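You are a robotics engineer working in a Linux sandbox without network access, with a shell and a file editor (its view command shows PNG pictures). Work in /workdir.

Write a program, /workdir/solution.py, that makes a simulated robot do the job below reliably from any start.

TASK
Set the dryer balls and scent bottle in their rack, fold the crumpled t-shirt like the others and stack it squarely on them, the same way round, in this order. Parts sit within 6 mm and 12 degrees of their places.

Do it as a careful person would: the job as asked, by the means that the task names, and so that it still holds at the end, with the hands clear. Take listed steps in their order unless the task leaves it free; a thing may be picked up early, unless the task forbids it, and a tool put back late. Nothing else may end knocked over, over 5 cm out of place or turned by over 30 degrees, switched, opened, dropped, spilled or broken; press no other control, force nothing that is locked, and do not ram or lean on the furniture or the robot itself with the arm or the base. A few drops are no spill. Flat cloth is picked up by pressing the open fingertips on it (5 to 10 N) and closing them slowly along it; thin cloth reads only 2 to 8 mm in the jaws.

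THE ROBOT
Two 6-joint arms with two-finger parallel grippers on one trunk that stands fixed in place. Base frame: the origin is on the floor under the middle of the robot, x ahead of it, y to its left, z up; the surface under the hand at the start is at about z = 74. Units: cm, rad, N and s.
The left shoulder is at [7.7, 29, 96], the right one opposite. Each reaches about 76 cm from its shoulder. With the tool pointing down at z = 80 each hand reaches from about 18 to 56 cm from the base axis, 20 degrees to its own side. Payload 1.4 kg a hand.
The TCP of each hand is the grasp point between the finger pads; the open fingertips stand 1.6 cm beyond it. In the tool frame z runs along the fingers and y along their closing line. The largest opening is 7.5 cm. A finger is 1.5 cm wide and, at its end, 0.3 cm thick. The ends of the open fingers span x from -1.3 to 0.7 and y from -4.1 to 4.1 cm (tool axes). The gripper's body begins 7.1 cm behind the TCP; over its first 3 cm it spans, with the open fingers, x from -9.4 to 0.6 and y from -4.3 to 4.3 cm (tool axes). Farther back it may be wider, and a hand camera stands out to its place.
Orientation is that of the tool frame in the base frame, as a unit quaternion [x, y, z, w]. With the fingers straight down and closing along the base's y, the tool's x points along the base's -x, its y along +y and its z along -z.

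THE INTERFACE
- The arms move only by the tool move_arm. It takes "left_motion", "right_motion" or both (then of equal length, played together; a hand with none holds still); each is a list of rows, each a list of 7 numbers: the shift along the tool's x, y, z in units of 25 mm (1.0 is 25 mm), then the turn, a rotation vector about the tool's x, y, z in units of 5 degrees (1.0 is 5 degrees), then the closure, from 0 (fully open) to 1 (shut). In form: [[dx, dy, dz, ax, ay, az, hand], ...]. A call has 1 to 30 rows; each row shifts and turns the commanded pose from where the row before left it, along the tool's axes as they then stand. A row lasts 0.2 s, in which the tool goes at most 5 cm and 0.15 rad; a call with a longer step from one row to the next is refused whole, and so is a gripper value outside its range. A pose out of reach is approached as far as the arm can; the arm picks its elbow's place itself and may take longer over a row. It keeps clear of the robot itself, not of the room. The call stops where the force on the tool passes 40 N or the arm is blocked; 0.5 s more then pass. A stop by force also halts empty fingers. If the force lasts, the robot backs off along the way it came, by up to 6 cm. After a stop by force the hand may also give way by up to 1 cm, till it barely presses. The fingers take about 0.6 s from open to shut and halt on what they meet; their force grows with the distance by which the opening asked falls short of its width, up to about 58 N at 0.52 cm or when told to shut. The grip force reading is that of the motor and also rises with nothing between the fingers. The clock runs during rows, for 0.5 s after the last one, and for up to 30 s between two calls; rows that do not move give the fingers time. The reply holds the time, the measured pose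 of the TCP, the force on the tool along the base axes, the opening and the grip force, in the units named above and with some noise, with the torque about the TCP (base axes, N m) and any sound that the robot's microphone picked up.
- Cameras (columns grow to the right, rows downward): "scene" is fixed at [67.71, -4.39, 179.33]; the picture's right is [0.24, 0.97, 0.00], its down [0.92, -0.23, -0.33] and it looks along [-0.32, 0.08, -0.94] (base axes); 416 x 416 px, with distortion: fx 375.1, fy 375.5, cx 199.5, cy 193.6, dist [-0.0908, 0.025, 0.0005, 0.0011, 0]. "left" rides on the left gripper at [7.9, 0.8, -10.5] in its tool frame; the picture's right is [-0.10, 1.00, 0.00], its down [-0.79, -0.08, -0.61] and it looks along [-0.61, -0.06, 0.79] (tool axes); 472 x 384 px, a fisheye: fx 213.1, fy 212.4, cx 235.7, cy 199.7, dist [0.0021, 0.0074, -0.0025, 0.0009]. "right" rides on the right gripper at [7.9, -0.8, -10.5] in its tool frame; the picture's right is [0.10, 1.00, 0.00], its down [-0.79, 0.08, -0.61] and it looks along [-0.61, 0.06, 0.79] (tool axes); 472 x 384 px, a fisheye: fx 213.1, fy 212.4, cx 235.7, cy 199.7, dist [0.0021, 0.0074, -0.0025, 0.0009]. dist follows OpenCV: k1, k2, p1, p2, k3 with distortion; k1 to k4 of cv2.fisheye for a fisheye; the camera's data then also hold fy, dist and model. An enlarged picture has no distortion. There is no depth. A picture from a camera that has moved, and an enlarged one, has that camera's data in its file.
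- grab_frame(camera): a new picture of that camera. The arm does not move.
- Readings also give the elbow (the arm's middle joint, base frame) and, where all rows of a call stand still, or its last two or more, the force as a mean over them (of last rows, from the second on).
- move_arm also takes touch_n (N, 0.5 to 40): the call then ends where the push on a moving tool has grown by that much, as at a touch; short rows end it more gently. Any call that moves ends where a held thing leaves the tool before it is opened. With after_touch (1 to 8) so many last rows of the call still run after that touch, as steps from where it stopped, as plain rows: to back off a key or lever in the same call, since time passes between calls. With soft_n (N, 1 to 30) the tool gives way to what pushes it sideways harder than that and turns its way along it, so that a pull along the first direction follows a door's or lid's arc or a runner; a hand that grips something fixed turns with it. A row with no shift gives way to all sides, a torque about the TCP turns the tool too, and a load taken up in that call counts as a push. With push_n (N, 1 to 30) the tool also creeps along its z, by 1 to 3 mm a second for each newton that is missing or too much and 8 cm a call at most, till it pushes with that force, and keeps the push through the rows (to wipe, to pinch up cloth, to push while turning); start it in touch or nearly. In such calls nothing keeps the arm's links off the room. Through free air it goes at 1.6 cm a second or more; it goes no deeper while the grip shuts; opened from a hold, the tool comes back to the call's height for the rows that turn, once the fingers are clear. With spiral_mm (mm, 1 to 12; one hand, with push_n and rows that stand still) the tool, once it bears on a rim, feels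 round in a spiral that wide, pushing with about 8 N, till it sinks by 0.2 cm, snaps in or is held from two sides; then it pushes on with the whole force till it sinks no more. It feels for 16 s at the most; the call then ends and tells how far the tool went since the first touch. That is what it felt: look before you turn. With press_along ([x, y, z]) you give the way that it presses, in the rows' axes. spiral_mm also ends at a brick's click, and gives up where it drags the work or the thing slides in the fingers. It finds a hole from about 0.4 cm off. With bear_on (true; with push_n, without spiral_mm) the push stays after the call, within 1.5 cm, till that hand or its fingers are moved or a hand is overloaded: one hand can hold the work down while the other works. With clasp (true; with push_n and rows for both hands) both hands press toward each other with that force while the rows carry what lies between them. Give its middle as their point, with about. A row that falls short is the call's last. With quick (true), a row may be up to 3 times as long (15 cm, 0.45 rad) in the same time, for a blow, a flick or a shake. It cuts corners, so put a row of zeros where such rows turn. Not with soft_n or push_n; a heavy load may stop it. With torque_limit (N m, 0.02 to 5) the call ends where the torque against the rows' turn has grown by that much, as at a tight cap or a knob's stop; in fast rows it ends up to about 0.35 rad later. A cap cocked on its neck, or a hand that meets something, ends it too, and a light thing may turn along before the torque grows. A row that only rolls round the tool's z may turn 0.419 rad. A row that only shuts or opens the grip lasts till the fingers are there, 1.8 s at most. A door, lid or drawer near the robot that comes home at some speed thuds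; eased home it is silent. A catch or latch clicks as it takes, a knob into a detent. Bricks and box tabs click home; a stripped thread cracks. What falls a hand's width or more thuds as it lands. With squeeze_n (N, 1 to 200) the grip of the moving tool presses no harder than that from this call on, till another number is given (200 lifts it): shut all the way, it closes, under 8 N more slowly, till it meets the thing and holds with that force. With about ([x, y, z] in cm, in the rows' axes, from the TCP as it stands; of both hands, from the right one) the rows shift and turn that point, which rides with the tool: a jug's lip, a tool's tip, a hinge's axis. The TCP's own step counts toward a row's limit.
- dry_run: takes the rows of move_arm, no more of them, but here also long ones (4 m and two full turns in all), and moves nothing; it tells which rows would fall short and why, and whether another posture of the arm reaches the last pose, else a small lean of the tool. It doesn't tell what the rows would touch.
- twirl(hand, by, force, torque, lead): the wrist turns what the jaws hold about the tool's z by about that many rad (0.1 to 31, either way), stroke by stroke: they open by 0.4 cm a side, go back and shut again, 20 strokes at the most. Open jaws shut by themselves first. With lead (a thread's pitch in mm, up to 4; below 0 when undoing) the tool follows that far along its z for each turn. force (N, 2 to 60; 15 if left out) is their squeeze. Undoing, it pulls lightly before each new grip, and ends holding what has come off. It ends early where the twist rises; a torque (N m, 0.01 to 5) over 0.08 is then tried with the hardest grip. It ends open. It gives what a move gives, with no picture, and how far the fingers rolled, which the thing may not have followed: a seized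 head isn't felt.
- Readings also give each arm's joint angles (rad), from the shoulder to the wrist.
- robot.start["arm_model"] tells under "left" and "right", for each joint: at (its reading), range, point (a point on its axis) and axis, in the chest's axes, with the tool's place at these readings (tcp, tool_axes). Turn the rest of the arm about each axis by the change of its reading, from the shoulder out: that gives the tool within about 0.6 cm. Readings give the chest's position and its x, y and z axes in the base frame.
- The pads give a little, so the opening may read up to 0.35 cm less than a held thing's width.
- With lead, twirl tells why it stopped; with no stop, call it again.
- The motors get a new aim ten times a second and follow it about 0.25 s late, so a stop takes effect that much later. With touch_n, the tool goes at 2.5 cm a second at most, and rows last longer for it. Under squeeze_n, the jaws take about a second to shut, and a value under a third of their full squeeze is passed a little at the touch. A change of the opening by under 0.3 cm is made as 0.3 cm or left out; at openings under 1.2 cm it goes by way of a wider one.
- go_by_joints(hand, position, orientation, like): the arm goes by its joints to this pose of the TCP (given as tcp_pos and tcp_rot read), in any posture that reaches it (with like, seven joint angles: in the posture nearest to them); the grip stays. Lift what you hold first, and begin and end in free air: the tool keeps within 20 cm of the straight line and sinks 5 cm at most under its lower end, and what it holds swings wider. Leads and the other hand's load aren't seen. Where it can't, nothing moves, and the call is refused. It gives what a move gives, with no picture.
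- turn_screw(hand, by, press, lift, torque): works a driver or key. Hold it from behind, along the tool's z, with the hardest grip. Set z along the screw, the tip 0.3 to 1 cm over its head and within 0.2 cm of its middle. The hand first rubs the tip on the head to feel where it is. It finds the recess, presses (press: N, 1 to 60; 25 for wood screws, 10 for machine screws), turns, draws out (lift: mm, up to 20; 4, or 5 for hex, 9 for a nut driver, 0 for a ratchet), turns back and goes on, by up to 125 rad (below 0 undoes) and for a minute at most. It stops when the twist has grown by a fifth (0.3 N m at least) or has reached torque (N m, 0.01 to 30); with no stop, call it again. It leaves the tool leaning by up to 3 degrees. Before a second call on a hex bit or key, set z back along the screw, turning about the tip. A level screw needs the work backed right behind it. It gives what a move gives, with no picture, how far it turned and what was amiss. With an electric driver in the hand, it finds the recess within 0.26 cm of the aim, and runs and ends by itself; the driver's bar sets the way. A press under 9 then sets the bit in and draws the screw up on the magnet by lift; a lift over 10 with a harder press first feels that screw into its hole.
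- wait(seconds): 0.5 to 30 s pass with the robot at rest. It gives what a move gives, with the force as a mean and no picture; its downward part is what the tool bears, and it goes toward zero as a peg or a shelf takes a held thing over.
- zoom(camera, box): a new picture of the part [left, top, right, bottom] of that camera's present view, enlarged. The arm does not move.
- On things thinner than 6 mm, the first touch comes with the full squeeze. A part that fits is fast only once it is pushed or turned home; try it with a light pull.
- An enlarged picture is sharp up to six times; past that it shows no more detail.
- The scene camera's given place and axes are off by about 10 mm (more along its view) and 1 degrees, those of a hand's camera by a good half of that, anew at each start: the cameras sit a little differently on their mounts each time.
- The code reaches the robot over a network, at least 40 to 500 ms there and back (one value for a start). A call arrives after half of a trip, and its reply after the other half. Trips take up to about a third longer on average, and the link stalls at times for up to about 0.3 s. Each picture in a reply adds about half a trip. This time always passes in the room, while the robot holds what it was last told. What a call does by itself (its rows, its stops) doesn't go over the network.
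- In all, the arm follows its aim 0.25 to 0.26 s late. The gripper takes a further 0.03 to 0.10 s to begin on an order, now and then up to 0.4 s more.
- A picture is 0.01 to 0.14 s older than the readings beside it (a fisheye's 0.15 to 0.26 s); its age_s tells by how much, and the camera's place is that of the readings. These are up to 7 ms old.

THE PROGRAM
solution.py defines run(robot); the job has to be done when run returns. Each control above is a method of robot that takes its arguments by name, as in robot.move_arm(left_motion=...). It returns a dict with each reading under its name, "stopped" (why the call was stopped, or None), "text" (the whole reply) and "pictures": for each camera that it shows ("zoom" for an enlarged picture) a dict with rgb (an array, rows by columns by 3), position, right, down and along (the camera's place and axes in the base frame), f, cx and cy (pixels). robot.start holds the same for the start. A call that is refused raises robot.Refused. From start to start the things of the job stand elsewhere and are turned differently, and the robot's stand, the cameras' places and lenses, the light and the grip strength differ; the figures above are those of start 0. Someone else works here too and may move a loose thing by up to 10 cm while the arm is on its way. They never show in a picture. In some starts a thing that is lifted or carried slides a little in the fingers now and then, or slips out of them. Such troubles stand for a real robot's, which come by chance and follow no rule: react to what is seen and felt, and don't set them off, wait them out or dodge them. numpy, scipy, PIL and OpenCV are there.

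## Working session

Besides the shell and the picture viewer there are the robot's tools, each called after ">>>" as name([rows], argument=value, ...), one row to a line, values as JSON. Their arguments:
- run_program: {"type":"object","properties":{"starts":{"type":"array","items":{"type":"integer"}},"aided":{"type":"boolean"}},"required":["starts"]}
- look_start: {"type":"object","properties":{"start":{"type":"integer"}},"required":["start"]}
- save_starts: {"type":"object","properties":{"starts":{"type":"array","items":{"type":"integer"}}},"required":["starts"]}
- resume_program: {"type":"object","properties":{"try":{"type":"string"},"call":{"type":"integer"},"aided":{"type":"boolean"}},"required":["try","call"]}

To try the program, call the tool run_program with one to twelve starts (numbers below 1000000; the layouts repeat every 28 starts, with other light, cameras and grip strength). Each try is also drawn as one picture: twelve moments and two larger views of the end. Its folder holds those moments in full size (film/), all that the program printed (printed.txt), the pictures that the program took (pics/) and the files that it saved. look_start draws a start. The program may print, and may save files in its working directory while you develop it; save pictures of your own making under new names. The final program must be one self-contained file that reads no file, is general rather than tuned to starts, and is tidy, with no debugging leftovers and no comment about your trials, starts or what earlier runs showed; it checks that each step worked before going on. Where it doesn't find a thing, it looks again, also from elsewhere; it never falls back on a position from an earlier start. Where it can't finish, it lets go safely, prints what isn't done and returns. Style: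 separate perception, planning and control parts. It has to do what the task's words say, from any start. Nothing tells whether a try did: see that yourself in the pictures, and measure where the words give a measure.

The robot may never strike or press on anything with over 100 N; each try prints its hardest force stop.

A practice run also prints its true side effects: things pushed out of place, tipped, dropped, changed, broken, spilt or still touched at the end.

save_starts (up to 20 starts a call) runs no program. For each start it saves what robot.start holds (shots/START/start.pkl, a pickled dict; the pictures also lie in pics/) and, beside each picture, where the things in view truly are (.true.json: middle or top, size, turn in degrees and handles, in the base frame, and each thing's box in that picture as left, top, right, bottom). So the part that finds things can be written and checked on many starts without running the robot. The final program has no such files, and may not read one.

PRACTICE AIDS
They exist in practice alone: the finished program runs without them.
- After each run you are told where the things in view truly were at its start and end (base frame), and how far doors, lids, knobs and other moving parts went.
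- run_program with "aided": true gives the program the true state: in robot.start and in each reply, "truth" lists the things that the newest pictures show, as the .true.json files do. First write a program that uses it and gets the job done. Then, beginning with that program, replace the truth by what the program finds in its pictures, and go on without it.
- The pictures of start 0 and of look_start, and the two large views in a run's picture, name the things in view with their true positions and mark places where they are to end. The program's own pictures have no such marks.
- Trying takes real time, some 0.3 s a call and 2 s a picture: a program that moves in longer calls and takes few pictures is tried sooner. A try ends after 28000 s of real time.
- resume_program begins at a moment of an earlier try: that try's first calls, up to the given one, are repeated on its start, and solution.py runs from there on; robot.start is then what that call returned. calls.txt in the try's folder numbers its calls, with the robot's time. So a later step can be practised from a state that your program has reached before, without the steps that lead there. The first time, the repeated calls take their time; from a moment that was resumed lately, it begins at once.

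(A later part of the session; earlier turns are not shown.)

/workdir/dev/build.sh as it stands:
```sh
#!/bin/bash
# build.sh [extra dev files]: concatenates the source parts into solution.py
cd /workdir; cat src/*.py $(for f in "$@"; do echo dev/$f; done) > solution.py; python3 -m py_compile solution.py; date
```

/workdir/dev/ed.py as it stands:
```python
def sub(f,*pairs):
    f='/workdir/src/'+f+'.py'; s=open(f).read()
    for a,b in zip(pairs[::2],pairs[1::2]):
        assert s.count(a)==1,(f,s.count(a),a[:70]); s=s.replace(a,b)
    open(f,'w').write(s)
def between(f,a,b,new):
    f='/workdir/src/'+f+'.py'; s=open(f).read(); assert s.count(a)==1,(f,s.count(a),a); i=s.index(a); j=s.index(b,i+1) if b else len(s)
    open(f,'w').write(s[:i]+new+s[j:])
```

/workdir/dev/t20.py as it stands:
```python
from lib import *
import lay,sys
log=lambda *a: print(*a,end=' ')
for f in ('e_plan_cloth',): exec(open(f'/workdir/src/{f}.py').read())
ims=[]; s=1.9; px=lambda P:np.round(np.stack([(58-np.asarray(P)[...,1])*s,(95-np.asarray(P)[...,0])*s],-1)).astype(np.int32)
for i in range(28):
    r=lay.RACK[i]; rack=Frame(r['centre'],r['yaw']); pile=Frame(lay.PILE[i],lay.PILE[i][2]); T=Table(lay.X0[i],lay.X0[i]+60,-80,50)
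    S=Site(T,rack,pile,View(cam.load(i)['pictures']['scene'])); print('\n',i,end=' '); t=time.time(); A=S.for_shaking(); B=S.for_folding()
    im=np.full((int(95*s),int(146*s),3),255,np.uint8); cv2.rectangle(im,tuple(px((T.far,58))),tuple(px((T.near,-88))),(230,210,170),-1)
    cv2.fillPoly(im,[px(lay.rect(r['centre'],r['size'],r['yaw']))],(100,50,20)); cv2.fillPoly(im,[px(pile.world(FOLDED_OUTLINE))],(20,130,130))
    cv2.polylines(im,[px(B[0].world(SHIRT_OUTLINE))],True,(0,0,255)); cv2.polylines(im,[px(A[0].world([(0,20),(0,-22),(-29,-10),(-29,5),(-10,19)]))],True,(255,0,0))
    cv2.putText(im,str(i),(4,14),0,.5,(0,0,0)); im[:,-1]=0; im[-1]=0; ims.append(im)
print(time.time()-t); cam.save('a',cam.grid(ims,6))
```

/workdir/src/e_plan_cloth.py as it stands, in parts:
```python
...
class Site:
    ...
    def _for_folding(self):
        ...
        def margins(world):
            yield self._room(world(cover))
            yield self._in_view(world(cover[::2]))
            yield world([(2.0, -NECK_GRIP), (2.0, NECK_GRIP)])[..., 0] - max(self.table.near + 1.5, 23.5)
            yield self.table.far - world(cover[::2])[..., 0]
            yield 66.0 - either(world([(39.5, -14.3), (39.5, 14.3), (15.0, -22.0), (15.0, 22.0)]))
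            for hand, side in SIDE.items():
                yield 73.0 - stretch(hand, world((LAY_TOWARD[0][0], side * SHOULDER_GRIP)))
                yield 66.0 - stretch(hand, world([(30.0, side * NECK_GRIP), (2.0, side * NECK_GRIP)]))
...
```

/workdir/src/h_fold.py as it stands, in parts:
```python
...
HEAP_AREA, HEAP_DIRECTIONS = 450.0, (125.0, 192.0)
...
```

```bash
cd /workdir/dev && python - <<'EOF'
from ed import *
sub('e_plan_cloth','max(self.table.near + 1.5, 23.5)','max(self.table.near + 1.5, 25.5)')
EOF
sed -i 's/A=S.for_shaking(); B=S.for_folding()/A=S.for_shaking; B=S.for_folding; print(i)/; s/print(.\\n.,i,end=. .); //' t20.py; python t20.py | sed -E 's/ +/ /g' | cut -c1-200
```

```text
 site [65.5 -7.5 5. ] [ 7.5 24.41 9.91 17.67 6.15 4.11 6.26 7.16] site [27.5 -7.5 5. ] [ 6.8 23.51 2.36 14.46 2.81 5.4 8.22 5.51 11. ] 0
 site [65.5 -7.5 5. ] [ 6.77 23.4 6.91 20.67 6.15 4.11 6.26 7.16] site [29. 0. 0.] [ 2.87 28.16 1.5 16.5 1.56 3.97 8.34 3.97 8.34] 1
 site [ 65.5 -10.5 5. ] [ 5.58 22.89 9.91 17.67 5.1 4.11 6.44 7.16] site [ 27.5 -15. 10. ] [ 6.05 29.3 1.7 13.87 2.64 5.41 6.5 5.72 12.09] 2
 site [ 67. -10.5 5. ] [ 4.85 7.37 5.41 22.17 3.71 5.61 4.94 8.66] site [30.5 -7.5 5. ] [ 4.46 19.62 -0.64 17.46 -0.14 2.56 5.57 2.58 8.16] 3
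 site [65.5 1.5 0. ] [ 7.76 9.85 12.5 12.5 6.99 5.5 6.38 5.5 ] site [27.5 0. 0. ] [6.64 9.88 4. 8. 3.01 5.42 9.72 5.42 9.72] 4
 site [ 64. -25.5 15. ] [ 2.25 7.08 7.92 15.56 1.55 0.66 3.75 9.72] site [ 29. -37.5 30. ] [ 0.49 17.05 0.58 12.31 1.64 7.45 1.29 6.44 13.36] 5
 site [65.5 -9. 0. ] [ 3.03 21.16 10.5 19.5 4.23 5.5 7.9 5.5 ] site [ 27.5 -24. 15. ] [ 4.35 18.61 1.04 13.35 2.53 4.69 3.58 6.22 13.2 ] 6
 site [67. -9. 5.] [ 3.34 20.95 13.41 11.17 4.24 5.61 4.87 8.66] site [27.5 -9. 5. ] [ 4.19 26.99 3.36 9.46 2.7 4.89 7.49 5.83 11.47] 7
 site [67. -9. 5.] [ 4.69 19.09 13.41 11.17 4.24 5.61 4.87 8.66] site [ 27.5 -15. 10. ] [ 1.7 16.18 2.7 8.87 2.64 5.41 6.5 5.72 12.09] 8
 site [65.5 -3. 0. ] [ 6.54 19.91 12.5 7.5 6.01 5.5 7.25 5.5 ] site [26. -3. 0.] [ 4.14 23.62 2.5 4.5 3.63 5.96 9.78 7.64 12.26] 9
 site [ 64. -10.5 0. ] [ 2.48 3.66 8. 22. 5.11 4. 9.47 4. ] site [27.5 -9. 5. ] [ 3.41 10.04 1.36 15.46 2.7 4.89 7.49 5.83 11.47] 10
 site [ 64. -13.5 0. ] [-0.03 24.64 11. 16. 3.94 4. 9.49 4. ] site [ 24.5 -10.5 0. ] [ 1.89 27.27 1. 13. 2.36 4.55 7.23 10.49 15.99] 11
 site [ 65.5 -13.5 5. ] [ 4.95 26.4 4.91 22.67 3.93 4.11 6.47 7.16] site [30.5 -9. 5. ] [ 2.66 31.49 0.36 16.46 -0.13 2.07 4.87 2.88 8.6 ] 12
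 site [ 65.5 -15. 5. ] [ 4.42 25.71 9.91 17.67 3.31 4.11 6.43 7.16] site [ 27.5 -22.5 15. ] [ 5.58 21.73 1.04 13.35 2.52 5.37 4.51 6.07 12.99] 13
 site [67. -1.5 0. ] [ 7.37 34.65 8. 22. 4.91 7. 5.52 7. ] site [29. 0. 0.] [ 4.23 32.54 0.5 17.5 1.56 3.97 8.34 3.97 8.34] 14
 site [ 65.5 -13.5 10. ] [ 4.29 5.77 5.55 19.85 5.23 2.99 4.96 9.07] site [ 29. -18. 10.] [ 2.17 11.86 -0.8 16.37 0.71 2.83 3.58 4.67 11.26] 15
 site [ 65.5 -15. 5. ] [ 5.06 21.95 3.91 23.67 3.31 4.11 6.43 7.16] site [30.5 -9. 5. ] [ 1.12 33.47 -0.64 17.46 -0.13 2.07 4.87 2.88 8.6 ] 16
 site [67. -1.5 0. ] [ 3.14 29.95 14. 12. 4.91 7. 5.52 7. ] site [26. -1.5 0. ] [ 0.7 29.16 2.5 10.5 4.06 6.42 10.45 7.26 11.69] 17
 site [ 65.5 -18. 10. ] [ 3. 9.21 11.55 5.85 3.2 2.99 4.74 9.07] site [ 27.5 -24. 15. ] [ 3.74 18.71 2.04 3.35 2.53 4.69 3.58 6.22 13.2 ] 18
 site [67. -7.5 5. ] [ 3.52 12.9 13.41 11.17 4.73 5.61 4.77 8.66] site [ 27.5 -13.5 10. ] [ 2.09 17.69 2.7 8.87 2.44 5.97 7.31 5.45 11.71] 19
 site [ 65.5 -15. 5. ] [ 2.96 5.4 11.91 7.67 3.31 4.11 6.43 7.16] site [ 27.5 -21. 15. ] [ 0.8 9.9 2.04 3.35 2.41 6.03 5.42 5.88 12.74] 20
 site [67. 1.5 0. ] [ 8.05 12.66 8. 22. 5.52 7. 4.91 7. ] site [29. 0. 0.] [ 6.03 14.51 0.5 17.5 1.56 3.97 8.34 3.97 8.34] 21
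 site [65.5 3. 0. ] [ 9.03 12.17 12.5 9.5 7.25 5.5 6.01 5.5 ] site [26. 1.5 0. ] [ 4.35 14.24 2.5 6.5 4.06 7.26 11.69 6.42 10.45] 22
 site [65.5 -7.5 5. ] [ 2.56 22.21 11.91 11.67 6.15 4.11 6.26 7.16] site [27.5 -7.5 5. ] [ 2.94 26.03 3.36 8.46 2.81 5.4 8.22 5.51 11. ] 23
 site [65.5 1.5 0. ] [ 9.5 16.14 12.5 9.5 6.99 5.5 6.38 5.5 ] site [26. 0. 0.] [ 7.73 12.99 2.5 6.5 4.46 6.86 11.09 6.86 11.09] 24
 site [65.5 -7.5 5. ] [ 6.55 15.56 11.91 12.67 6.15 4.11 6.26 7.16] site [27.5 -7.5 5. ] [ 7.44 21.86 3.36 9.46 2.81 5.4 8.22 5.51 11. ] 25
 site [65.5 -1.5 5. ] [ 4.27 11.68 8.91 18.67 7.84 4.11 5.48 7.16] site [27.5 -3. 0. ] [ 3.15 14.78 2. 16. 2.2 4.54 8.44 6.18 10.86] 26
 site [ 65.5 -13.5 5. ] [ 5.41 17.11 11.91 7.67 3.93 4.11 6.47 7.16] site [ 27.5 -15. 10. ] [ 5.45 19.79 2.7 3.87 2.64 5.41 6.5 5.72 12.09] 27
0.00028324127197265625
```

View /workdir/view/a.png

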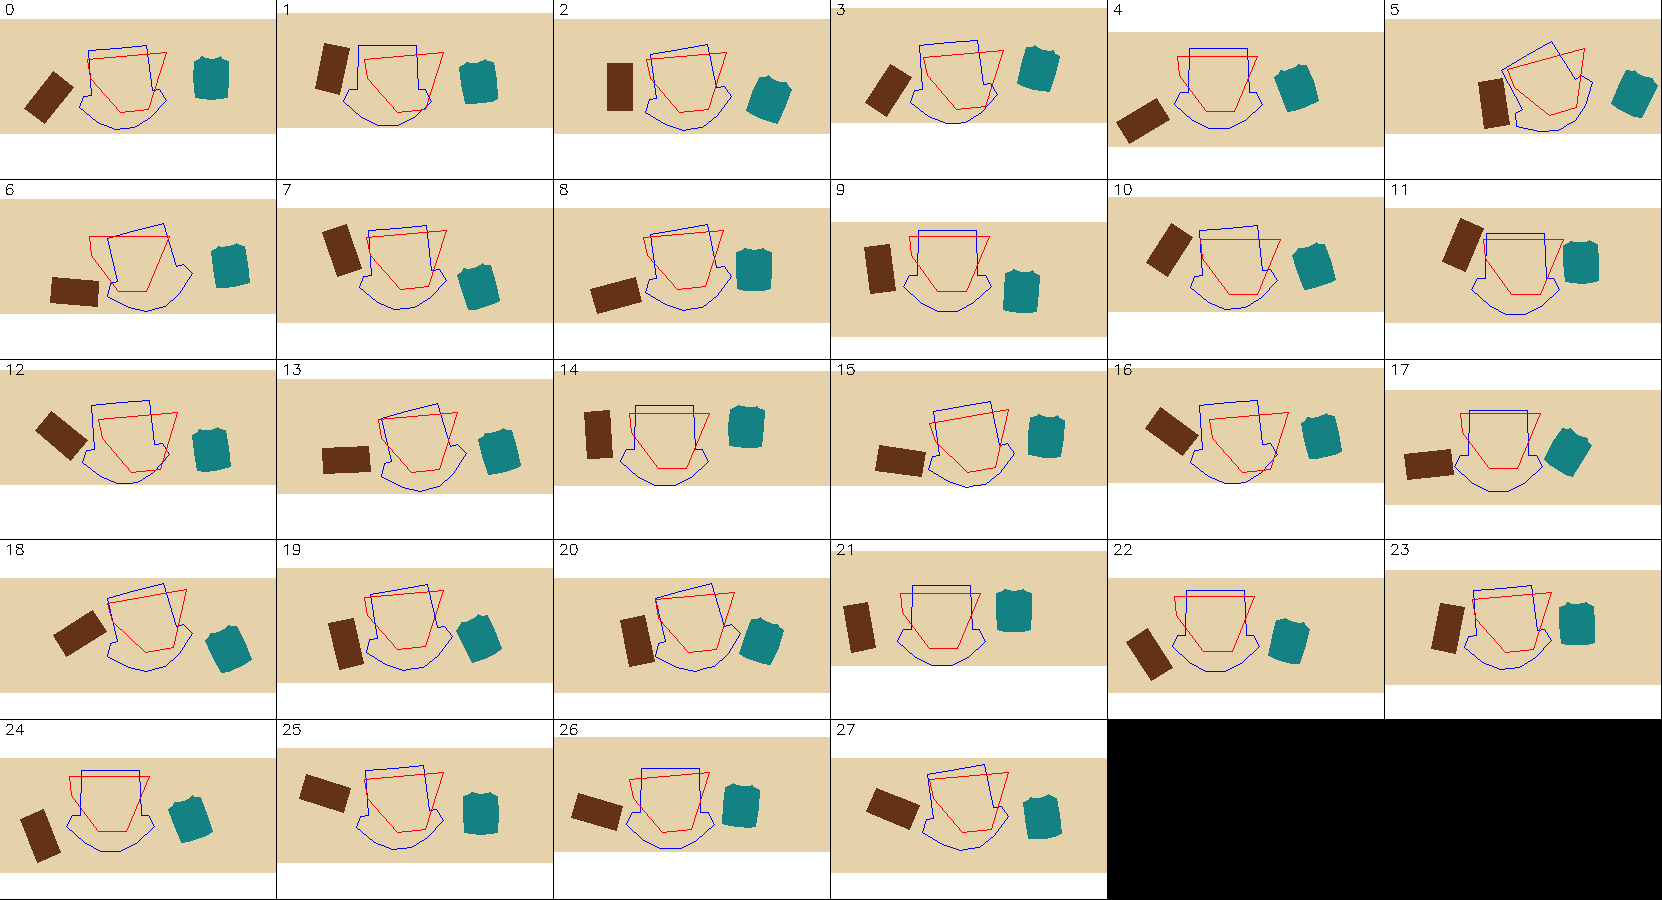

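```bash
cd /workdir && dev/build.sh spy.py; nproc
```

```text
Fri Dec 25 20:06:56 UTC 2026
2
```

>>> run_program(starts=[0,4,11,6,14,20,2,3], aided=true)

```text
start 0: the program crashed; ended at 221 s after 155 calls; force stops 0; side effects: none; picture: runs/049_start0/film.png
truly, at the start (base frame, cm): wooden ball rack middle [43.7, 32.5, 74.9], turned 52.0 degrees; wool dryer ball middle [33.1, 14.4, 76.6], turned 109.0 degrees; wool dryer ball middle [34.1, -15.7, 76.6], turned -49.0 degrees; wool dryer ball middle [44.7, 9.2, 76.6], turned 97.0 degrees; wool dryer ball middle [67.0, 13.1, 76.6], turned 160.0 degrees; wool dryer ball middle [34.4, 4.3, 76.6], turned -27.0 degrees; wool dryer ball middle [32.4, -31.6, 76.6], turned 64.0 degrees; scent bottle middle [36.9, -5.1, 77.2], turned -6.0 degrees; teal t-shirt middle [52.2, -14.0, 76.2], its own corners (two of the hem, then the upper outer ends) [[47.1, -16.4, 74.3], [52.6, -13.4, 74.2], [55.4, -20.2, 74.1], [47.8, -2.5, 74.1]], the middle of its top edge [56.7, -10.5, 74.2], 22% lying open
truly, at the end (base frame, cm): wooden ball rack middle [43.7, 32.5, 74.9], turned 52.0 degrees; wool dryer ball middle [52.4, 29.9, 77.5], turned 118.0 degrees; wool dryer ball middle [43.3, 28.7, 77.5], turned -21.0 degrees; wool dryer ball middle [47.3, 33.9, 77.5], turned 81.0 degrees; wool dryer ball middle [38.2, 32.6, 77.5], turned 118.0 degrees; wool dryer ball middle [48.4, 24.7, 77.5], turned 76.0 degrees; wool dryer ball middle [42.2, 37.9, 77.5], turned 172.0 degrees; scent bottle middle [35.9, 38.7, 77.7], turned 61.0 degrees; teal t-shirt middle [52.2, -14.0, 76.2], its own corners (two of the hem, then the upper outer ends) [[47.1, -16.4, 74.3], [52.6, -13.4, 74.2], [55.4, -20.2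, 74.1], [47.8, -2.5, 74.1]], the middle of its top edge [56.7, -10.5, 74.2], 22% lying open; wooden tray middle [45.0, 73.0, 75.1], turned -90.0 degrees; folded teal t-shirt middle [56.2, -53.7, 77.1], turned -91.0 degrees; folded teal t-shirt middle [56.0, -53.5, 75.0], turned -93.0 degrees
Traceback (most recent call last):
  File "solution.py", line 2229, in run
    undone += Folding(place).run()
              ~~~~~~~~~~~~~~~~~~^^
  File "solution.py", line 2028, in run
    self.spread()
    ~~~~~~~~~~~^^
  File "solution.py", line 2071, in spread
    self.shake_out(shirt, count < 2 and shirt.area < HEAP_AREA)
    ~~~~~~~~~~~~~~^^^^^^^^^^^^^^^^^^^^^^^^^^^^^^^^^^^^^^^^^^^^^
  File "solution.py", line 2103, in shake_out
    for pair in self.corner_pairs(shirt, heaped):
                ~~~~~~~~~~~~~~~~~^^^^^^^^^^^^^^^
  File "solution.py", line 2094, in corner_pairs
    for directions in [HEAP_DIRECTIONS] * heaped + list(zip(middles - spreads, middles + spreads)):
                      ~~~~~~~~~~~~~~~~~~^~~~~~~~
TypeError: can't multiply sequence by non-int of type 'numpy.bool'

start 4: the program crashed; ended at 282 s after 185 calls; force stops 0; side effects: none; picture: runs/049_start4/film.png
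truly, at the start (base frame, cm): wooden ball rack middle [31.6, 39.9, 74.9], turned 31.0 degrees; wool dryer ball middle [28.4, 10.7, 76.6], turned -80.0 degrees; wool dryer ball middle [25.9, 20.0, 76.6], turned 52.0 degrees; wool dryer ball middle [44.1, 11.3, 76.6], turned -127.0 degrees; wool dryer ball middle [49.4, 26.0, 76.6], turned -148.0 degrees; wool dryer ball middle [26.2, -24.3, 76.6], turned 19.0 degrees; wool dryer ball middle [28.2, -0.2, 76.6], turned -133.0 degrees; scent bottle middle [26.8, -11.7, 77.2], turned 144.0 degrees; teal t-shirt middle [40.2, -0.9, 76.2], its own corners (two of the hem, then the upper outer ends) [[34.8, -1.9, 74.3], [40.8, -0.4, 74.2], [41.8, -7.7, 74.1], [38.9, 11.4, 74.2]], the middle of its top edge [45.5, 1.4, 74.2], 21% lying open
truly, at the end (base frame, cm): wooden ball rack middle [31.0, 40.3, 74.9], turned 32.0 degrees; wool dryer ball middle [32.7, 31.3, 77.5], turned 4.0 degrees; wool dryer ball middle [31.3, 45.9, 77.5], turned 56.0 degrees; wool dryer ball middle [34.9, 40.3, 77.5], turned 113.0 degrees; wool dryer ball middle [38.3, 34.9, 77.5], turned -126.0 degrees; wool dryer ball middle [25.8, 42.3, 77.5], turned -74.0 degrees; wool dryer ball middle [29.3, 36.8, 77.5], turned -109.0 degrees; scent bottle middle [25.6, 48.8, 77.7], turned -149.0 degrees; teal t-shirt middle [40.2, -0.9, 76.2], its own corners (two of the hem, then the upper outer ends) [[34.8, -1.9, 74.3], [40.8, -0.4, 74.2], [41.8, -7.7, 74.1], [38.8, 11.4, 74.2]], the middle of its top edge [45.5, 1.4, 74.2], 22% lying open; wooden tray middle [35.0, 83.0, 75.1], turned -90.0 degrees; folded teal t-shirt middle [49.2, -39.5, 77.1], turned -74.0 degrees; folded teal t-shirt middle [49.1, -38.7, 75.0], turned -76.0 degrees
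Racking a ball: the ball is not where it was.
Racking a ball: the ball is not where it was.
Traceback (most recent call last):
  File "solution.py", line 2229, in run
    undone += Folding(place).run()
              ~~~~~~~~~~~~~~~~~~^^
  File "solution.py", line 2028, in run
    self.spread()
    ~~~~~~~~~~~^^
  File "solution.py", line 2071, in spread
    self.shake_out(shirt, count < 2 and shirt.area < HEAP_AREA)
    ~~~~~~~~~~~~~~^^^^^^^^^^^^^^^^^^^^^^^^^^^^^^^^^^^^^^^^^^^^^
  File "solution.py", line 2103, in shake_out
    for pair in self.corner_pairs(shirt, heaped):
                ~~~~~~~~~~~~~~~~~^^^^^^^^^^^^^^^
  File "solution.py", line 2094, in corner_pairs
    for directions in [HEAP_DIRECTIONS] * heaped + list(zip(middles - spreads, middles + spreads)):
                      ~~~~~~~~~~~~~~~~~~^~~~~~~~
TypeError: can't multiply sequence by non-int of type 'numpy.bool'

start 11: the program crashed; ended at 296 s after 195 calls; force stops 0; side effects: none; picture: runs/049_start11/film.png
truly, at the start (base frame, cm): wooden ball rack middle [61.0, 17.3, 74.9], turned -113.0 degrees; wool dryer ball middle [32.1, 14.3, 76.6], turned -162.0 degrees; wool dryer ball middle [39.8, 11.0, 76.6], turned -94.0 degrees; wool dryer ball middle [29.9, -7.4, 76.6], turned 8.0 degrees; wool dryer ball middle [41.3, 2.7, 76.6], turned 70.0 degrees; wool dryer ball middle [53.4, -0.5, 76.6], turned -77.0 degrees; wool dryer ball middle [42.6, -26.8, 76.6], turned 177.0 degrees; scent bottle middle [22.0, -0.6, 77.2], turned -113.0 degrees; teal t-shirt middle [50.7, -17.5, 76.2], its own corners (two of the hem, then the upper outer ends) [[45.7, -20.0, 74.3], [51.1, -17.0, 74.2], [54.1, -23.7, 74.1], [46.1, -6.1, 74.2]], the middle of its top edge [55.2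, -13.9, 74.2], 22% lying open; folded teal t-shirt middle [52.4, -45.1, 77.1], turned -88.0 degrees; folded teal t-shirt middle [52.2, -44.8, 75.0], turned -91.0 degrees
truly, at the end (base frame, cm): wooden ball rack middle [60.9, 17.3, 74.9], turned -113.0 degrees; wool dryer ball middle [63.6, 12.4, 77.5], turned -75.0 degrees; wool dryer ball middle [66.4, 18.6, 77.5], turned -38.0 degrees; wool dryer ball middle [54.3, 23.7, 77.5], turned 100.0 degrees; wool dryer ball middle [60.3, 21.1, 77.5], turned -33.0 degrees; wool dryer ball middle [57.7, 15.0, 77.5], turned -105.0 degrees; wool dryer ball middle [51.8, 17.5, 77.5], turned -148.0 degrees; scent bottle middle [69.4, 13.4, 77.9], turned -96.0 degrees; teal t-shirt middle [50.7, -17.5, 76.2], its own corners (two of the hem, then the upper outer ends) [[45.7, -20.0, 74.3], [51.1, -17.0, 74.2], [54.1, -23.7, 74.1], [46.1, -6.1, 74.2]], the middle of its top edge [55.2, -13.9, 74.2], 22% lying open; wooden tray middle [40.0, 73.0, 75.1], turned -90.0 degrees; folded teal t-shirt middle [52.4, -45.1, 77.1], turned -88.0 degrees; folded teal t-shirt middle [52.2, -44.8, 75.0], turned -91.0 degrees
Racking a ball: the ball is not where it was.
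Racking a ball: nothing is held: the left hand reads 0.09 cm.
Traceback (most recent call last):
  File "solution.py", line 2229, in run
    undone += Folding(place).run()
              ~~~~~~~~~~~~~~~~~~^^
  File "solution.py", line 2028, in run
    self.spread()
    ~~~~~~~~~~~^^
  File "solution.py", line 2071, in spread
    self.shake_out(shirt, count < 2 and shirt.area < HEAP_AREA)
    ~~~~~~~~~~~~~~^^^^^^^^^^^^^^^^^^^^^^^^^^^^^^^^^^^^^^^^^^^^^
  File "solution.py", line 2103, in shake_out
    for pair in self.corner_pairs(shirt, heaped):
                ~~~~~~~~~~~~~~~~~^^^^^^^^^^^^^^^
  File "solution.py", line 2094, in corner_pairs
    for directions in [HEAP_DIRECTIONS] * heaped + list(zip(middles - spreads, middles + spreads)):
                      ~~~~~~~~~~~~~~~~~~^~~~~~~~
TypeError: can't multiply sequence by non-int of type 'numpy.bool'

start 6: the program crashed; ended at 343 s after 199 calls; force stops 0; side effects: none; picture: runs/049_start6/film.png
truly, at the start (base frame, cm): wooden ball rack middle [36.3, 18.9, 74.9], turned 176.0 degrees; wool dryer ball middle [42.4, -1.5, 76.6], turned 37.0 degrees; wool dryer ball middle [65.2, -1.3, 76.6], turned 160.0 degrees; wool dryer ball middle [54.1, 4.6, 76.6], turned 12.0 degrees; wool dryer ball middle [37.8, -11.1, 76.6], turned 175.0 degrees; wool dryer ball middle [29.0, -20.3, 76.6], turned -143.0 degrees; wool dryer ball middle [45.3, -39.1, 76.6], turned -176.0 degrees; scent bottle middle [36.3, -25.4, 77.2], turned -50.0 degrees; teal t-shirt middle [54.4, -20.8, 76.2], its own corners (two of the hem, then the upper outer ends) [[49.3, -23.0, 74.3], [54.8, -20.2, 74.2], [57.6, -27.0, 74.1], [50.1, -9.2, 74.2]], the middle of its top edge [59.0, -17.3, 74.2], 22% lying open
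truly, at the end (base frame, cm): wooden ball rack middle [36.3, 18.9, 74.9], turned 176.0 degrees; wool dryer ball middle [39.2, 14.1, 77.5], turned 82.0 degrees; wool dryer ball middle [33.7, 27.6, 77.6], turned -111.0 degrees; wool dryer ball middle [40.3, 27.1, 77.5], turned -39.0 degrees; wool dryer ball middle [39.7, 20.6, 77.5], turned 145.0 degrees; wool dryer ball middle [32.7, 14.7, 77.5], turned -53.0 degrees; wool dryer ball middle [33.1, 21.3, 77.5], turned -38.0 degrees; scent bottle middle [35.5, 8.9, 77.7], turned 4.0 degrees; teal t-shirt middle [54.4, -20.8, 76.2], its own corners (two of the hem, then the upper outer ends) [[49.3, -23.0, 74.3], [54.8, -20.2, 74.2], [57.6, -27.0, 74.1], [50.1, -9.2, 74.2]], the middle of its top edge [59.0, -17.3, 74.2], 22% lying open; wooden tray middle [45.0, 63.0, 75.1], turned -90.0 degrees; folded teal t-shirt middle [50.8, -65.0, 77.1], turned -82.0 degrees; folded teal t-shirt middle [50.8, -64.1, 75.0], turned -85.0 degrees
Racking a ball: the ball is not where it was.
Traceback (most recent call last):
  File "solution.py", line 2229, in run
    undone += Folding(place).run()
              ~~~~~~~~~~~~~~~~~~^^
  File "solution.py", line 2028, in run
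    self.spread()
    ~~~~~~~~~~~^^
  File "solution.py", line 2071, in spread
    self.shake_out(shirt, count < 2 and shirt.area < HEAP_AREA)
    ~~~~~~~~~~~~~~^^^^^^^^^^^^^^^^^^^^^^^^^^^^^^^^^^^^^^^^^^^^^
  File "solution.py", line 2103, in shake_out
    for pair in self.corner_pairs(shirt, heaped):
                ~~~~~~~~~~~~~~~~~^^^^^^^^^^^^^^^
  File "solution.py", line 2094, in corner_pairs
    for directions in [HEAP_DIRECTIONS] * heaped + list(zip(middles - spreads, middles + spreads)):
                      ~~~~~~~~~~~~~~~~~~^~~~~~~~
TypeError: can't multiply sequence by non-int of type 'numpy.bool'

start 14: the program crashed; ended at 254 s after 170 calls; force stops 0; side effects: none; picture: runs/049_start14/film.png
truly, at the start (base frame, cm): wooden ball rack middle [55.9, 34.9, 74.9], turned 93.0 degrees; wool dryer ball middle [47.6, 3.8, 76.6], turned -4.0 degrees; wool dryer ball middle [67.3, 3.4, 76.6], turned -174.0 degrees; wool dryer ball middle [53.1, 21.6, 76.6], turned 3.0 degrees; wool dryer ball middle [41.5, 19.9, 76.6], turned 33.0 degrees; wool dryer ball middle [43.2, -5.8, 76.6], turned 35.0 degrees; wool dryer ball middle [35.1, -21.6, 76.6], turned -111.0 degrees; scent bottle middle [42.5, -15.3, 77.2], turned 22.0 degrees; teal t-shirt middle [57.2, -14.0, 76.2], its own corners (two of the hem, then the upper outer ends) [[52.1, -16.4, 74.3], [57.6, -13.4, 74.2], [60.4, -20.2, 74.1], [52.8, -2.5, 74.1]], the middle of its top edge [61.7, -10.5, 74.2], 22% lying open
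truly, at the end (base frame, cm): wooden ball rack middle [55.9, 34.9, 74.9], turned 93.0 degrees; wool dryer ball middle [57.7, 38.3, 77.5], turned 60.0 degrees; wool dryer ball middle [51.6, 31.4, 77.5], turned -153.0 degrees; wool dryer ball middle [64.6, 32.0, 77.5], turned -12.0 degrees; wool dryer ball middle [64.2, 38.6, 77.5], turned 61.0 degrees; wool dryer ball middle [58.0, 31.8, 77.5], turned 46.0 degrees; wool dryer ball middle [51.2, 38.0, 77.4], turned -43.0 degrees; scent bottle middle [46.0, 34.5, 77.7], turned 105.0 degrees; teal t-shirt middle [57.2, -14.0, 76.2], its own corners (two of the hem, then the upper outer ends) [[52.1, -16.4, 74.3], [57.6, -13.4, 74.2], [60.4, -20.2, 74.1], [52.8, -2.5, 74.1]], the middle of its top edge [61.7, -10.5, 74.2], 22% lying open; wooden tray middle [50.0, 73.0, 75.1], turned -90.0 degrees
Traceback (most recent call last):
  File "solution.py", line 2229, in run
    undone += Folding(place).run()
              ~~~~~~~~~~~~~~~~~~^^
  File "solution.py", line 2028, in run
    self.spread()
    ~~~~~~~~~~~^^
  File "solution.py", line 2071, in spread
    self.shake_out(shirt, count < 2 and shirt.area < HEAP_AREA)
    ~~~~~~~~~~~~~~^^^^^^^^^^^^^^^^^^^^^^^^^^^^^^^^^^^^^^^^^^^^^
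  File "solution.py", line 2103, in shake_out
    for pair in self.corner_pairs(shirt, heaped):
                ~~~~~~~~~~~~~~~~~^^^^^^^^^^^^^^^
  File "solution.py", line 2094, in corner_pairs
    for directions in [HEAP_DIRECTIONS] * heaped + list(zip(middles - spreads, middles + spreads)):
                      ~~~~~~~~~~~~~~~~~~^~~~~~~~
TypeError: can't multiply sequence by non-int of type 'numpy.bool'

start 20: the program crashed; ended at 243 s after 181 calls; force stops 0; side effects: none; picture: runs/049_start20/film.png
truly, at the start (base frame, cm): wooden ball rack middle [42.1, 14.5, 74.9], turned -78.0 degrees; wool dryer ball middle [22.3, 9.9, 76.6], turned -114.0 degrees; wool dryer ball middle [39.6, -1.9, 76.6], turned 14.0 degrees; wool dryer ball middle [48.8, 0.4, 76.6], turned 49.0 degrees; wool dryer ball middle [27.7, -15.3, 76.6], turned -73.0 degrees; wool dryer ball middle [25.5, -7.5, 76.6], turned -98.0 degrees; wool dryer ball middle [21.4, -28.4, 76.6], turned -167.0 degrees; scent bottle middle [31.5, -30.8, 77.2], turned -88.0 degrees; teal t-shirt middle [42.2, -24.0, 76.2], its own corners (two of the hem, then the upper outer ends) [[37.1, -26.4, 74.3], [42.6, -23.4, 74.2], [45.4, -30.2, 74.1], [37.8, -12.5, 74.1]], the middle of its top edge [46.7, -20.5, 74.2], 22% lying open
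truly, at the end (base frame, cm): wooden ball rack middle [41.9, 14.5, 74.9], turned -78.0 degrees; wool dryer ball middle [34.2, 9.6, 77.5], turned -58.0 degrees; wool dryer ball middle [46.8, 12.3, 77.5], turned 95.0 degrees; wool dryer ball middle [45.6, 18.7, 77.5], turned 135.0 degrees; wool dryer ball middle [40.6, 10.9, 77.5], turned -3.0 degrees; wool dryer ball middle [39.2, 17.3, 77.5], turned 10.0 degrees; wool dryer ball middle [32.9, 15.9, 77.5], turned 16.0 degrees; scent bottle middle [51.7, 16.6, 77.7], turned -39.0 degrees; teal t-shirt middle [42.2, -24.0, 76.2], its own corners (two of the hem, then the upper outer ends) [[37.1, -26.4, 74.3], [42.6, -23.4, 74.2], [45.4, -30.2, 74.1], [37.8, -12.5, 74.1]], the middle of its top edge [46.7, -20.5, 74.2], 22% lying open; wooden tray middle [35.0, 63.0, 75.1], turned -90.0 degrees; folded teal t-shirt middle [43.9, -64.2, 77.1], turned -109.0 degrees; folded teal t-shirt middle [43.7, -63.7, 75.0], turned -111.0 degrees
Traceback (most recent call last):
  File "solution.py", line 2229, in run
    undone += Folding(place).run()
              ~~~~~~~~~~~~~~~~~~^^
  File "solution.py", line 2028, in run
    self.spread()
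    ~~~~~~~~~~~^^
  File "solution.py", line 2071, in spread
    self.shake_out(shirt, count < 2 and shirt.area < HEAP_AREA)
    ~~~~~~~~~~~~~~^^^^^^^^^^^^^^^^^^^^^^^^^^^^^^^^^^^^^^^^^^^^^
  File "solution.py", line 2103, in shake_out
    for pair in self.corner_pairs(shirt, heaped):
                ~~~~~~~~~~~~~~~~~^^^^^^^^^^^^^^^
  File "solution.py", line 2094, in corner_pairs
    for directions in [HEAP_DIRECTIONS] * heaped + list(zip(middles - spreads, middles + spreads)):
                      ~~~~~~~~~~~~~~~~~~^~~~~~~~
TypeError: can't multiply sequence by non-int of type 'numpy.bool'

start 2: the program crashed; ended at 235 s after 170 calls; force stops 0; side effects: none; picture: runs/049_start2/film.png
truly, at the start (base frame, cm): wooden ball rack middle [49.5, 23.3, 74.9], turned -90.0 degrees; wool dryer ball middle [52.9, -1.8, 76.6], turned -128.0 degrees; wool dryer ball middle [43.6, 10.1, 76.6], turned 119.0 degrees; wool dryer ball middle [62.5, 8.9, 76.6], turned -62.0 degrees; wool dryer ball middle [34.7, 0.2, 76.6], turned 135.0 degrees; wool dryer ball middle [35.8, -9.1, 76.6], turned 171.0 degrees; wool dryer ball middle [45.2, -36.2, 76.6], turned 119.0 degrees; scent bottle middle [37.2, -28.9, 77.2], turned 89.0 degrees; teal t-shirt middle [53.6, -23.2, 76.2], its own corners (two of the hem, then the upper outer ends) [[48.5, -25.6, 74.3], [54.0, -22.7, 74.2], [56.9, -29.4, 74.1], [49.1, -11.8, 74.2]], the middle of its top edge [58.1, -19.7, 74.2], 22% lying open
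truly, at the end (base frame, cm): wooden ball rack middle [49.5, 23.3, 74.9], turned -90.0 degrees; wool dryer ball middle [47.5, 26.6, 77.5], turned -74.0 degrees; wool dryer ball middle [54.1, 26.5, 77.5], turned -123.0 degrees; wool dryer ball middle [41.0, 20.0, 77.5], turned -45.0 degrees; wool dryer ball middle [54.0, 19.9, 77.5], turned -154.0 degrees; wool dryer ball middle [47.5, 20.0, 77.5], turned -139.0 degrees; wool dryer ball middle [41.0, 26.6, 77.5], turned 174.0 degrees; scent bottle middle [59.7, 23.2, 77.7], turned -153.0 degrees; teal t-shirt middle [53.6, -23.2, 76.2], its own corners (two of the hem, then the upper outer ends) [[48.5, -25.6, 74.3], [54.0, -22.7, 74.2], [56.9, -29.4, 74.1], [49.1, -11.8, 74.2]], the middle of its top edge [58.1, -19.7, 74.2], 22% lying open; folded teal t-shirt middle [44.3, -57.7, 77.1], turned -115.0 degrees; folded teal t-shirt middle [44.1, -56.8, 75.0], turned -118.0 degrees; wooden tray middle [45.0, 68.0, 75.1], turned -90.0 degrees
Traceback (most recent call last):
  File "solution.py", line 2229, in run
    undone += Folding(place).run()
              ~~~~~~~~~~~~~~~~~~^^
  File "solution.py", line 2028, in run
    self.spread()
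    ~~~~~~~~~~~^^
  File "solution.py", line 2071, in spread
    self.shake_out(shirt, count < 2 and shirt.area < HEAP_AREA)
    ~~~~~~~~~~~~~~^^^^^^^^^^^^^^^^^^^^^^^^^^^^^^^^^^^^^^^^^^^^^
  File "solution.py", line 2103, in shake_out
    for pair in self.corner_pairs(shirt, heaped):
                ~~~~~~~~~~~~~~~~~^^^^^^^^^^^^^^^
  File "solution.py", line 2094, in corner_pairs
    for directions in [HEAP_DIRECTIONS] * heaped + list(zip(middles - spreads, middles + spreads)):
                      ~~~~~~~~~~~~~~~~~~^~~~~~~~
TypeError: can't multiply sequence by non-int of type 'numpy.bool'

start 3: the program crashed; ended at 260 s after 191 calls; force stops 0; side effects: none; picture: runs/049_start3/film.png
truly, at the start (base frame, cm): wooden ball rack middle [47.7, 28.1, 74.9], turned -123.0 degrees; wool dryer ball middle [45.4, 7.5, 76.6], turned 142.0 degrees; wool dryer ball middle [40.4, -10.7, 76.6], turned -173.0 degrees; wool dryer ball middle [57.7, 3.4, 76.6], turned 76.0 degrees; wool dryer ball middle [34.9, 5.4, 76.6], turned 11.0 degrees; wool dryer ball middle [42.3, -29.7, 76.6], turned 165.0 degrees; wool dryer ball middle [35.7, -19.8, 76.6], turned -127.0 degrees; scent bottle middle [42.5, -20.4, 77.2], turned 17.0 degrees; teal t-shirt middle [61.4, -20.5, 76.2], its own corners (two of the hem, then the upper outer ends) [[56.8, -23.6, 74.3], [61.7, -19.8, 74.2], [65.6, -26.1, 74.1], [55.3, -9.8, 74.2]], the middle of its top edge [65.4, -16.3, 74.2], 22% lying open
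truly, at the end (base frame, cm): wooden ball rack middle [47.7, 28.1, 74.9], turned -123.0 degrees; wool dryer ball middle [49.7, 22.8, 77.4], turned 91.0 degrees; wool dryer ball middle [47.9, 31.9, 77.5], turned -152.0 degrees; wool dryer ball middle [38.8, 30.0, 77.5], turned 56.0 degrees; wool dryer ball middle [53.1, 28.4, 77.5], turned -13.0 degrees; wool dryer ball middle [44.2, 26.4, 77.5], turned -144.0 degrees; wool dryer ball middle [42.4, 35.5, 77.5], turned -79.0 degrees; scent bottle middle [56.1, 22.6, 77.7], turned 75.0 degrees; teal t-shirt middle [61.4, -20.5, 76.2], its own corners (two of the hem, then the upper outer ends) [[56.8, -23.6, 74.3], [61.7, -19.8, 74.2], [65.6, -26.1, 74.1], [55.3, -9.8, 74.2]], the middle of its top edge [65.4, -16.3, 74.2], 22% lying open; folded teal t-shirt middle [60.9, -53.4, 77.1], turned -106.0 degrees; folded teal t-shirt middle [60.7, -53.0, 75.0], turned -109.0 degrees
Traceback (most recent call last):
  File "solution.py", line 2229, in run
    undone += Folding(place).run()
              ~~~~~~~~~~~~~~~~~~^^
  File "solution.py", line 2028, in run
    self.spread()
    ~~~~~~~~~~~^^
  File "solution.py", line 2071, in spread
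    self.shake_out(shirt, count < 2 and shirt.area < HEAP_AREA)
    ~~~~~~~~~~~~~~^^^^^^^^^^^^^^^^^^^^^^^^^^^^^^^^^^^^^^^^^^^^^
  File "solution.py", line 2103, in shake_out
    for pair in self.corner_pairs(shirt, heaped):
                ~~~~~~~~~~~~~~~~~^^^^^^^^^^^^^^^
  File "solution.py", line 2094, in corner_pairs
    for directions in [HEAP_DIRECTIONS] * heaped + list(zip(middles - spreads, middles + spreads)):
                      ~~~~~~~~~~~~~~~~~~^~~~~~~~
TypeError: can't multiply sequence by non-int of type 'numpy.bool'
```

```bash
cd /workdir/dev && python - <<'EOF'
from ed import *
sub('h_fold','[HEAP_DIRECTIONS] * heaped','[HEAP_DIRECTIONS] * int(heaped)')
EOF
sed -n '/bottle/,$p' ../runs/049_start11/log.txt | tail -22 | sed -E 's/array\(//g; s/ +/ /g' | cut -c1-170; sed -n '/def rack_bottle/,$p' ../src/g_job.py | head -5; grep -n "def " ../src/g_job.py; cat mock.py | head -40
```

```text
 73 110.2 PRINT Racking a ball: nothing is held: the left hand reads 0.09 cm.
 78 117.5 survey [ 20. 81. -74.8 47.8] balls 6 [0 0 0 0 0 0] [71.1 13.6 74.5]
 80 123.1 ball left [38.8 5.8] tilt 0 score 1.6 seen [-0.3 2.2 0.4] 0.95 1 true-seen [ 0.2 -1.9 -0.5]
 90 137.9 seat 4 tilt 36 score 0.6 err [-0.1 0. 0.9] vs plan [ 0.6 -0.3 -2. ]
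 95 144.9 ball left [31.9 14.1] tilt 0 score 1.6 seen [2.1 0.2 0.9] 0.92 1 true-seen [-1.9 0.1 -0.9]
 98 147.8 again [-2.1 1.7 -0.3] 0.95
107 161.9 seat 5 tilt 48 score 0.1 err [0.1 0. 1. ] vs plan [ 0. 0.4 -1.5]
112 169.3 ball left [41.3 -3.3] tilt 4 score 1.5 seen [-0.1 2.4 0.5] 0.96 1 true-seen [-0.1 -1.8 -0.6]
122 183.6 seat 2 tilt 20 score 0.9 err [-0.4 0.2 -0. ] vs plan [ 0.1 -0.2 -1.2]
127 190.2 ball left [53.9 -1. ] tilt 24 score 1.1 seen [-0.6 1.9 -0.1] 0.99 1 true-seen [ 0. -1.5 0.1]
129 192.1 again [ 0.9 -0.6 0.3] 0.87
137 204.7 seat 3 tilt 24 score 0.3 err [ 0. -0. 1.1] vs plan [ 0.3 -0.1 -1.1]
142 211.5 ball left [29.8 -8.1] tilt 0 score 1.5 seen [1.1 3.1 0.4] 0.90 1 true-seen [-0.9 -2.4 -0.4]
153 227.8 seat 0 tilt 8 score 1.3 err [ 0.1 -0.1 0.6] vs plan [-0.3 0.1 -0.7]
159 239.3 ball right [ 43. -28.] tilt 0 score 0.7 seen [-0.4 1. 0.6] 0.97 1 true-seen [-0.1 0.2 -0.6]
172 264.3 ball left [30 4] tilt 0 score 1.6 seen [1.1 1.9 0.3] 0.98 1 true-seen [-0.3 -2.4 -0.3]
182 278.8 seat 1 tilt 0 score 0.4 err [ 0.4 -0.1 1.7] vs plan [-1.4 0.6 -1.4]
188 286.9 survey [ 20. 81. -74.8 47.8] balls 0 [1 1 1 1 1 1] [71.1 13.6 74.5]
191 291.1 pile [ 52.6 -45.4] 358.5 match 0.92 1.00 TRUE-seen [-0.2 0.3] 3.5
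192 291.1 site [ 64. -12. 5.] [ 0.2 23.4 10.4 15.2 5.9 2.6 8. 5.7]
192 291.1 site [ 26. -12. 5.] [ 1.1 25.6 1.9 12. 3. 5.2 7.2 7.8 13.7]
195 295.5 shirt [ 50.4 -16.4] area 337 collar [55.9 -8.7] 231 0.46 False TRUE c [ 50.7 -17.5 76.2] open 0.22 neck [ 55.2 -13.9 74.2] top 80.5 wall 219
12:    def __init__(self, robot):
19:    def window(self):
24:    def views(self):
37:    def find_table_and_rack(self):
67:    def look_at_rack(self):
74:    def look_for_balls(self):
87:    def look_for_bottle(self):
88:        def free(xy):
107:    def look_at_pile(self, distance=20.0):
122:    def find_pile(self):
130:    def look_at_shirt(self):
145:    def obstacles(self, but=None):
163:    def __init__(self, place):
168:    def run(self):
199:    def put_down_all(self):
208:    def set_aside(self, hand):
223:    def set_down(self, hand, pose):
229:    def let_go(self, hand):
235:    def check_hold(self, hand, width):
239:    def sight_hole(self, hand, spot):
258:    def choose_ball(self):
270:    def take_ball(self, hand, index, grip):
300:    def seat_ball(self, seat):
330:    def take_bottle(self, hand, grip):
347:    def grasp_bottle(self, hand, foot, up, heights):
365:    def way_to_socket(self, in_air=False):
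380:    def camera_side(self):
383:    def slanted(self, up, slant):
390:    def right_bottle(self, up):
398:    def seat_bottle(self):
441:    def inspect_socket(self):
455:    def insert_bottle(self):
import sys,os,numpy as np
os.chdir('/tmp'); sys.path.insert(0,'/workdir'); sys.path.insert(0,'/workdir/dev')
import cam, solution as S
from scipy.spatial.transform import Rotation
class Fake:
    def __init__(s):
        s.start=cam.load(14); s.p={h:((22,S.SIGN[h]*45,95),S.pose(S.SIGN[h]*30)) for h in S.SIGN}; s.start.update(s.r()); s.n=0
    def r(s):
        d=dict(stopped=None,time_s=0,truth=[dict(name='shirt',lies_open=1,own_corners=[[57,4,74],[57,-5,74]])],pictures={'zoom':None,'scene':None,'left':None,'right':None})
        for h,(p,R) in s.p.items(): d.update({h+'_tcp_pos':list(p),h+'_tcp_rot':Rotation.from_matrix(R).as_quat(),h+'_opening':3,h+'_grasp_force':0,h+'_ft_force':[0,0,0]})
        if not hasattr(s,'n'): d.pop('pictures')
        return d
    def move_arm(s,**k):
        s.n+=1
        for h in S.SIGN:
            for i,row in enumerate(k.get(h+'_motion',[])):
                p,R=s.p[h]; p=p+R@np.array(row[:3])*2.5; R=R@Rotation.from_rotvec(np.radians(5)*np.array(row[3:6])).as_matrix(); s.p[h]=(p,R)
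                q=S.ik(h,p,R)
                if q is None or (q<S.LOW).any() or (q>S.HIGH).any(): print('BAD call',s.n,h,'row',i,p,q)
        return s.r()
    def __getattr__(s,n):
        if n=='n': raise AttributeError
        return lambda **k:s.r()
S.run(Fake()); print('mock ok')
```

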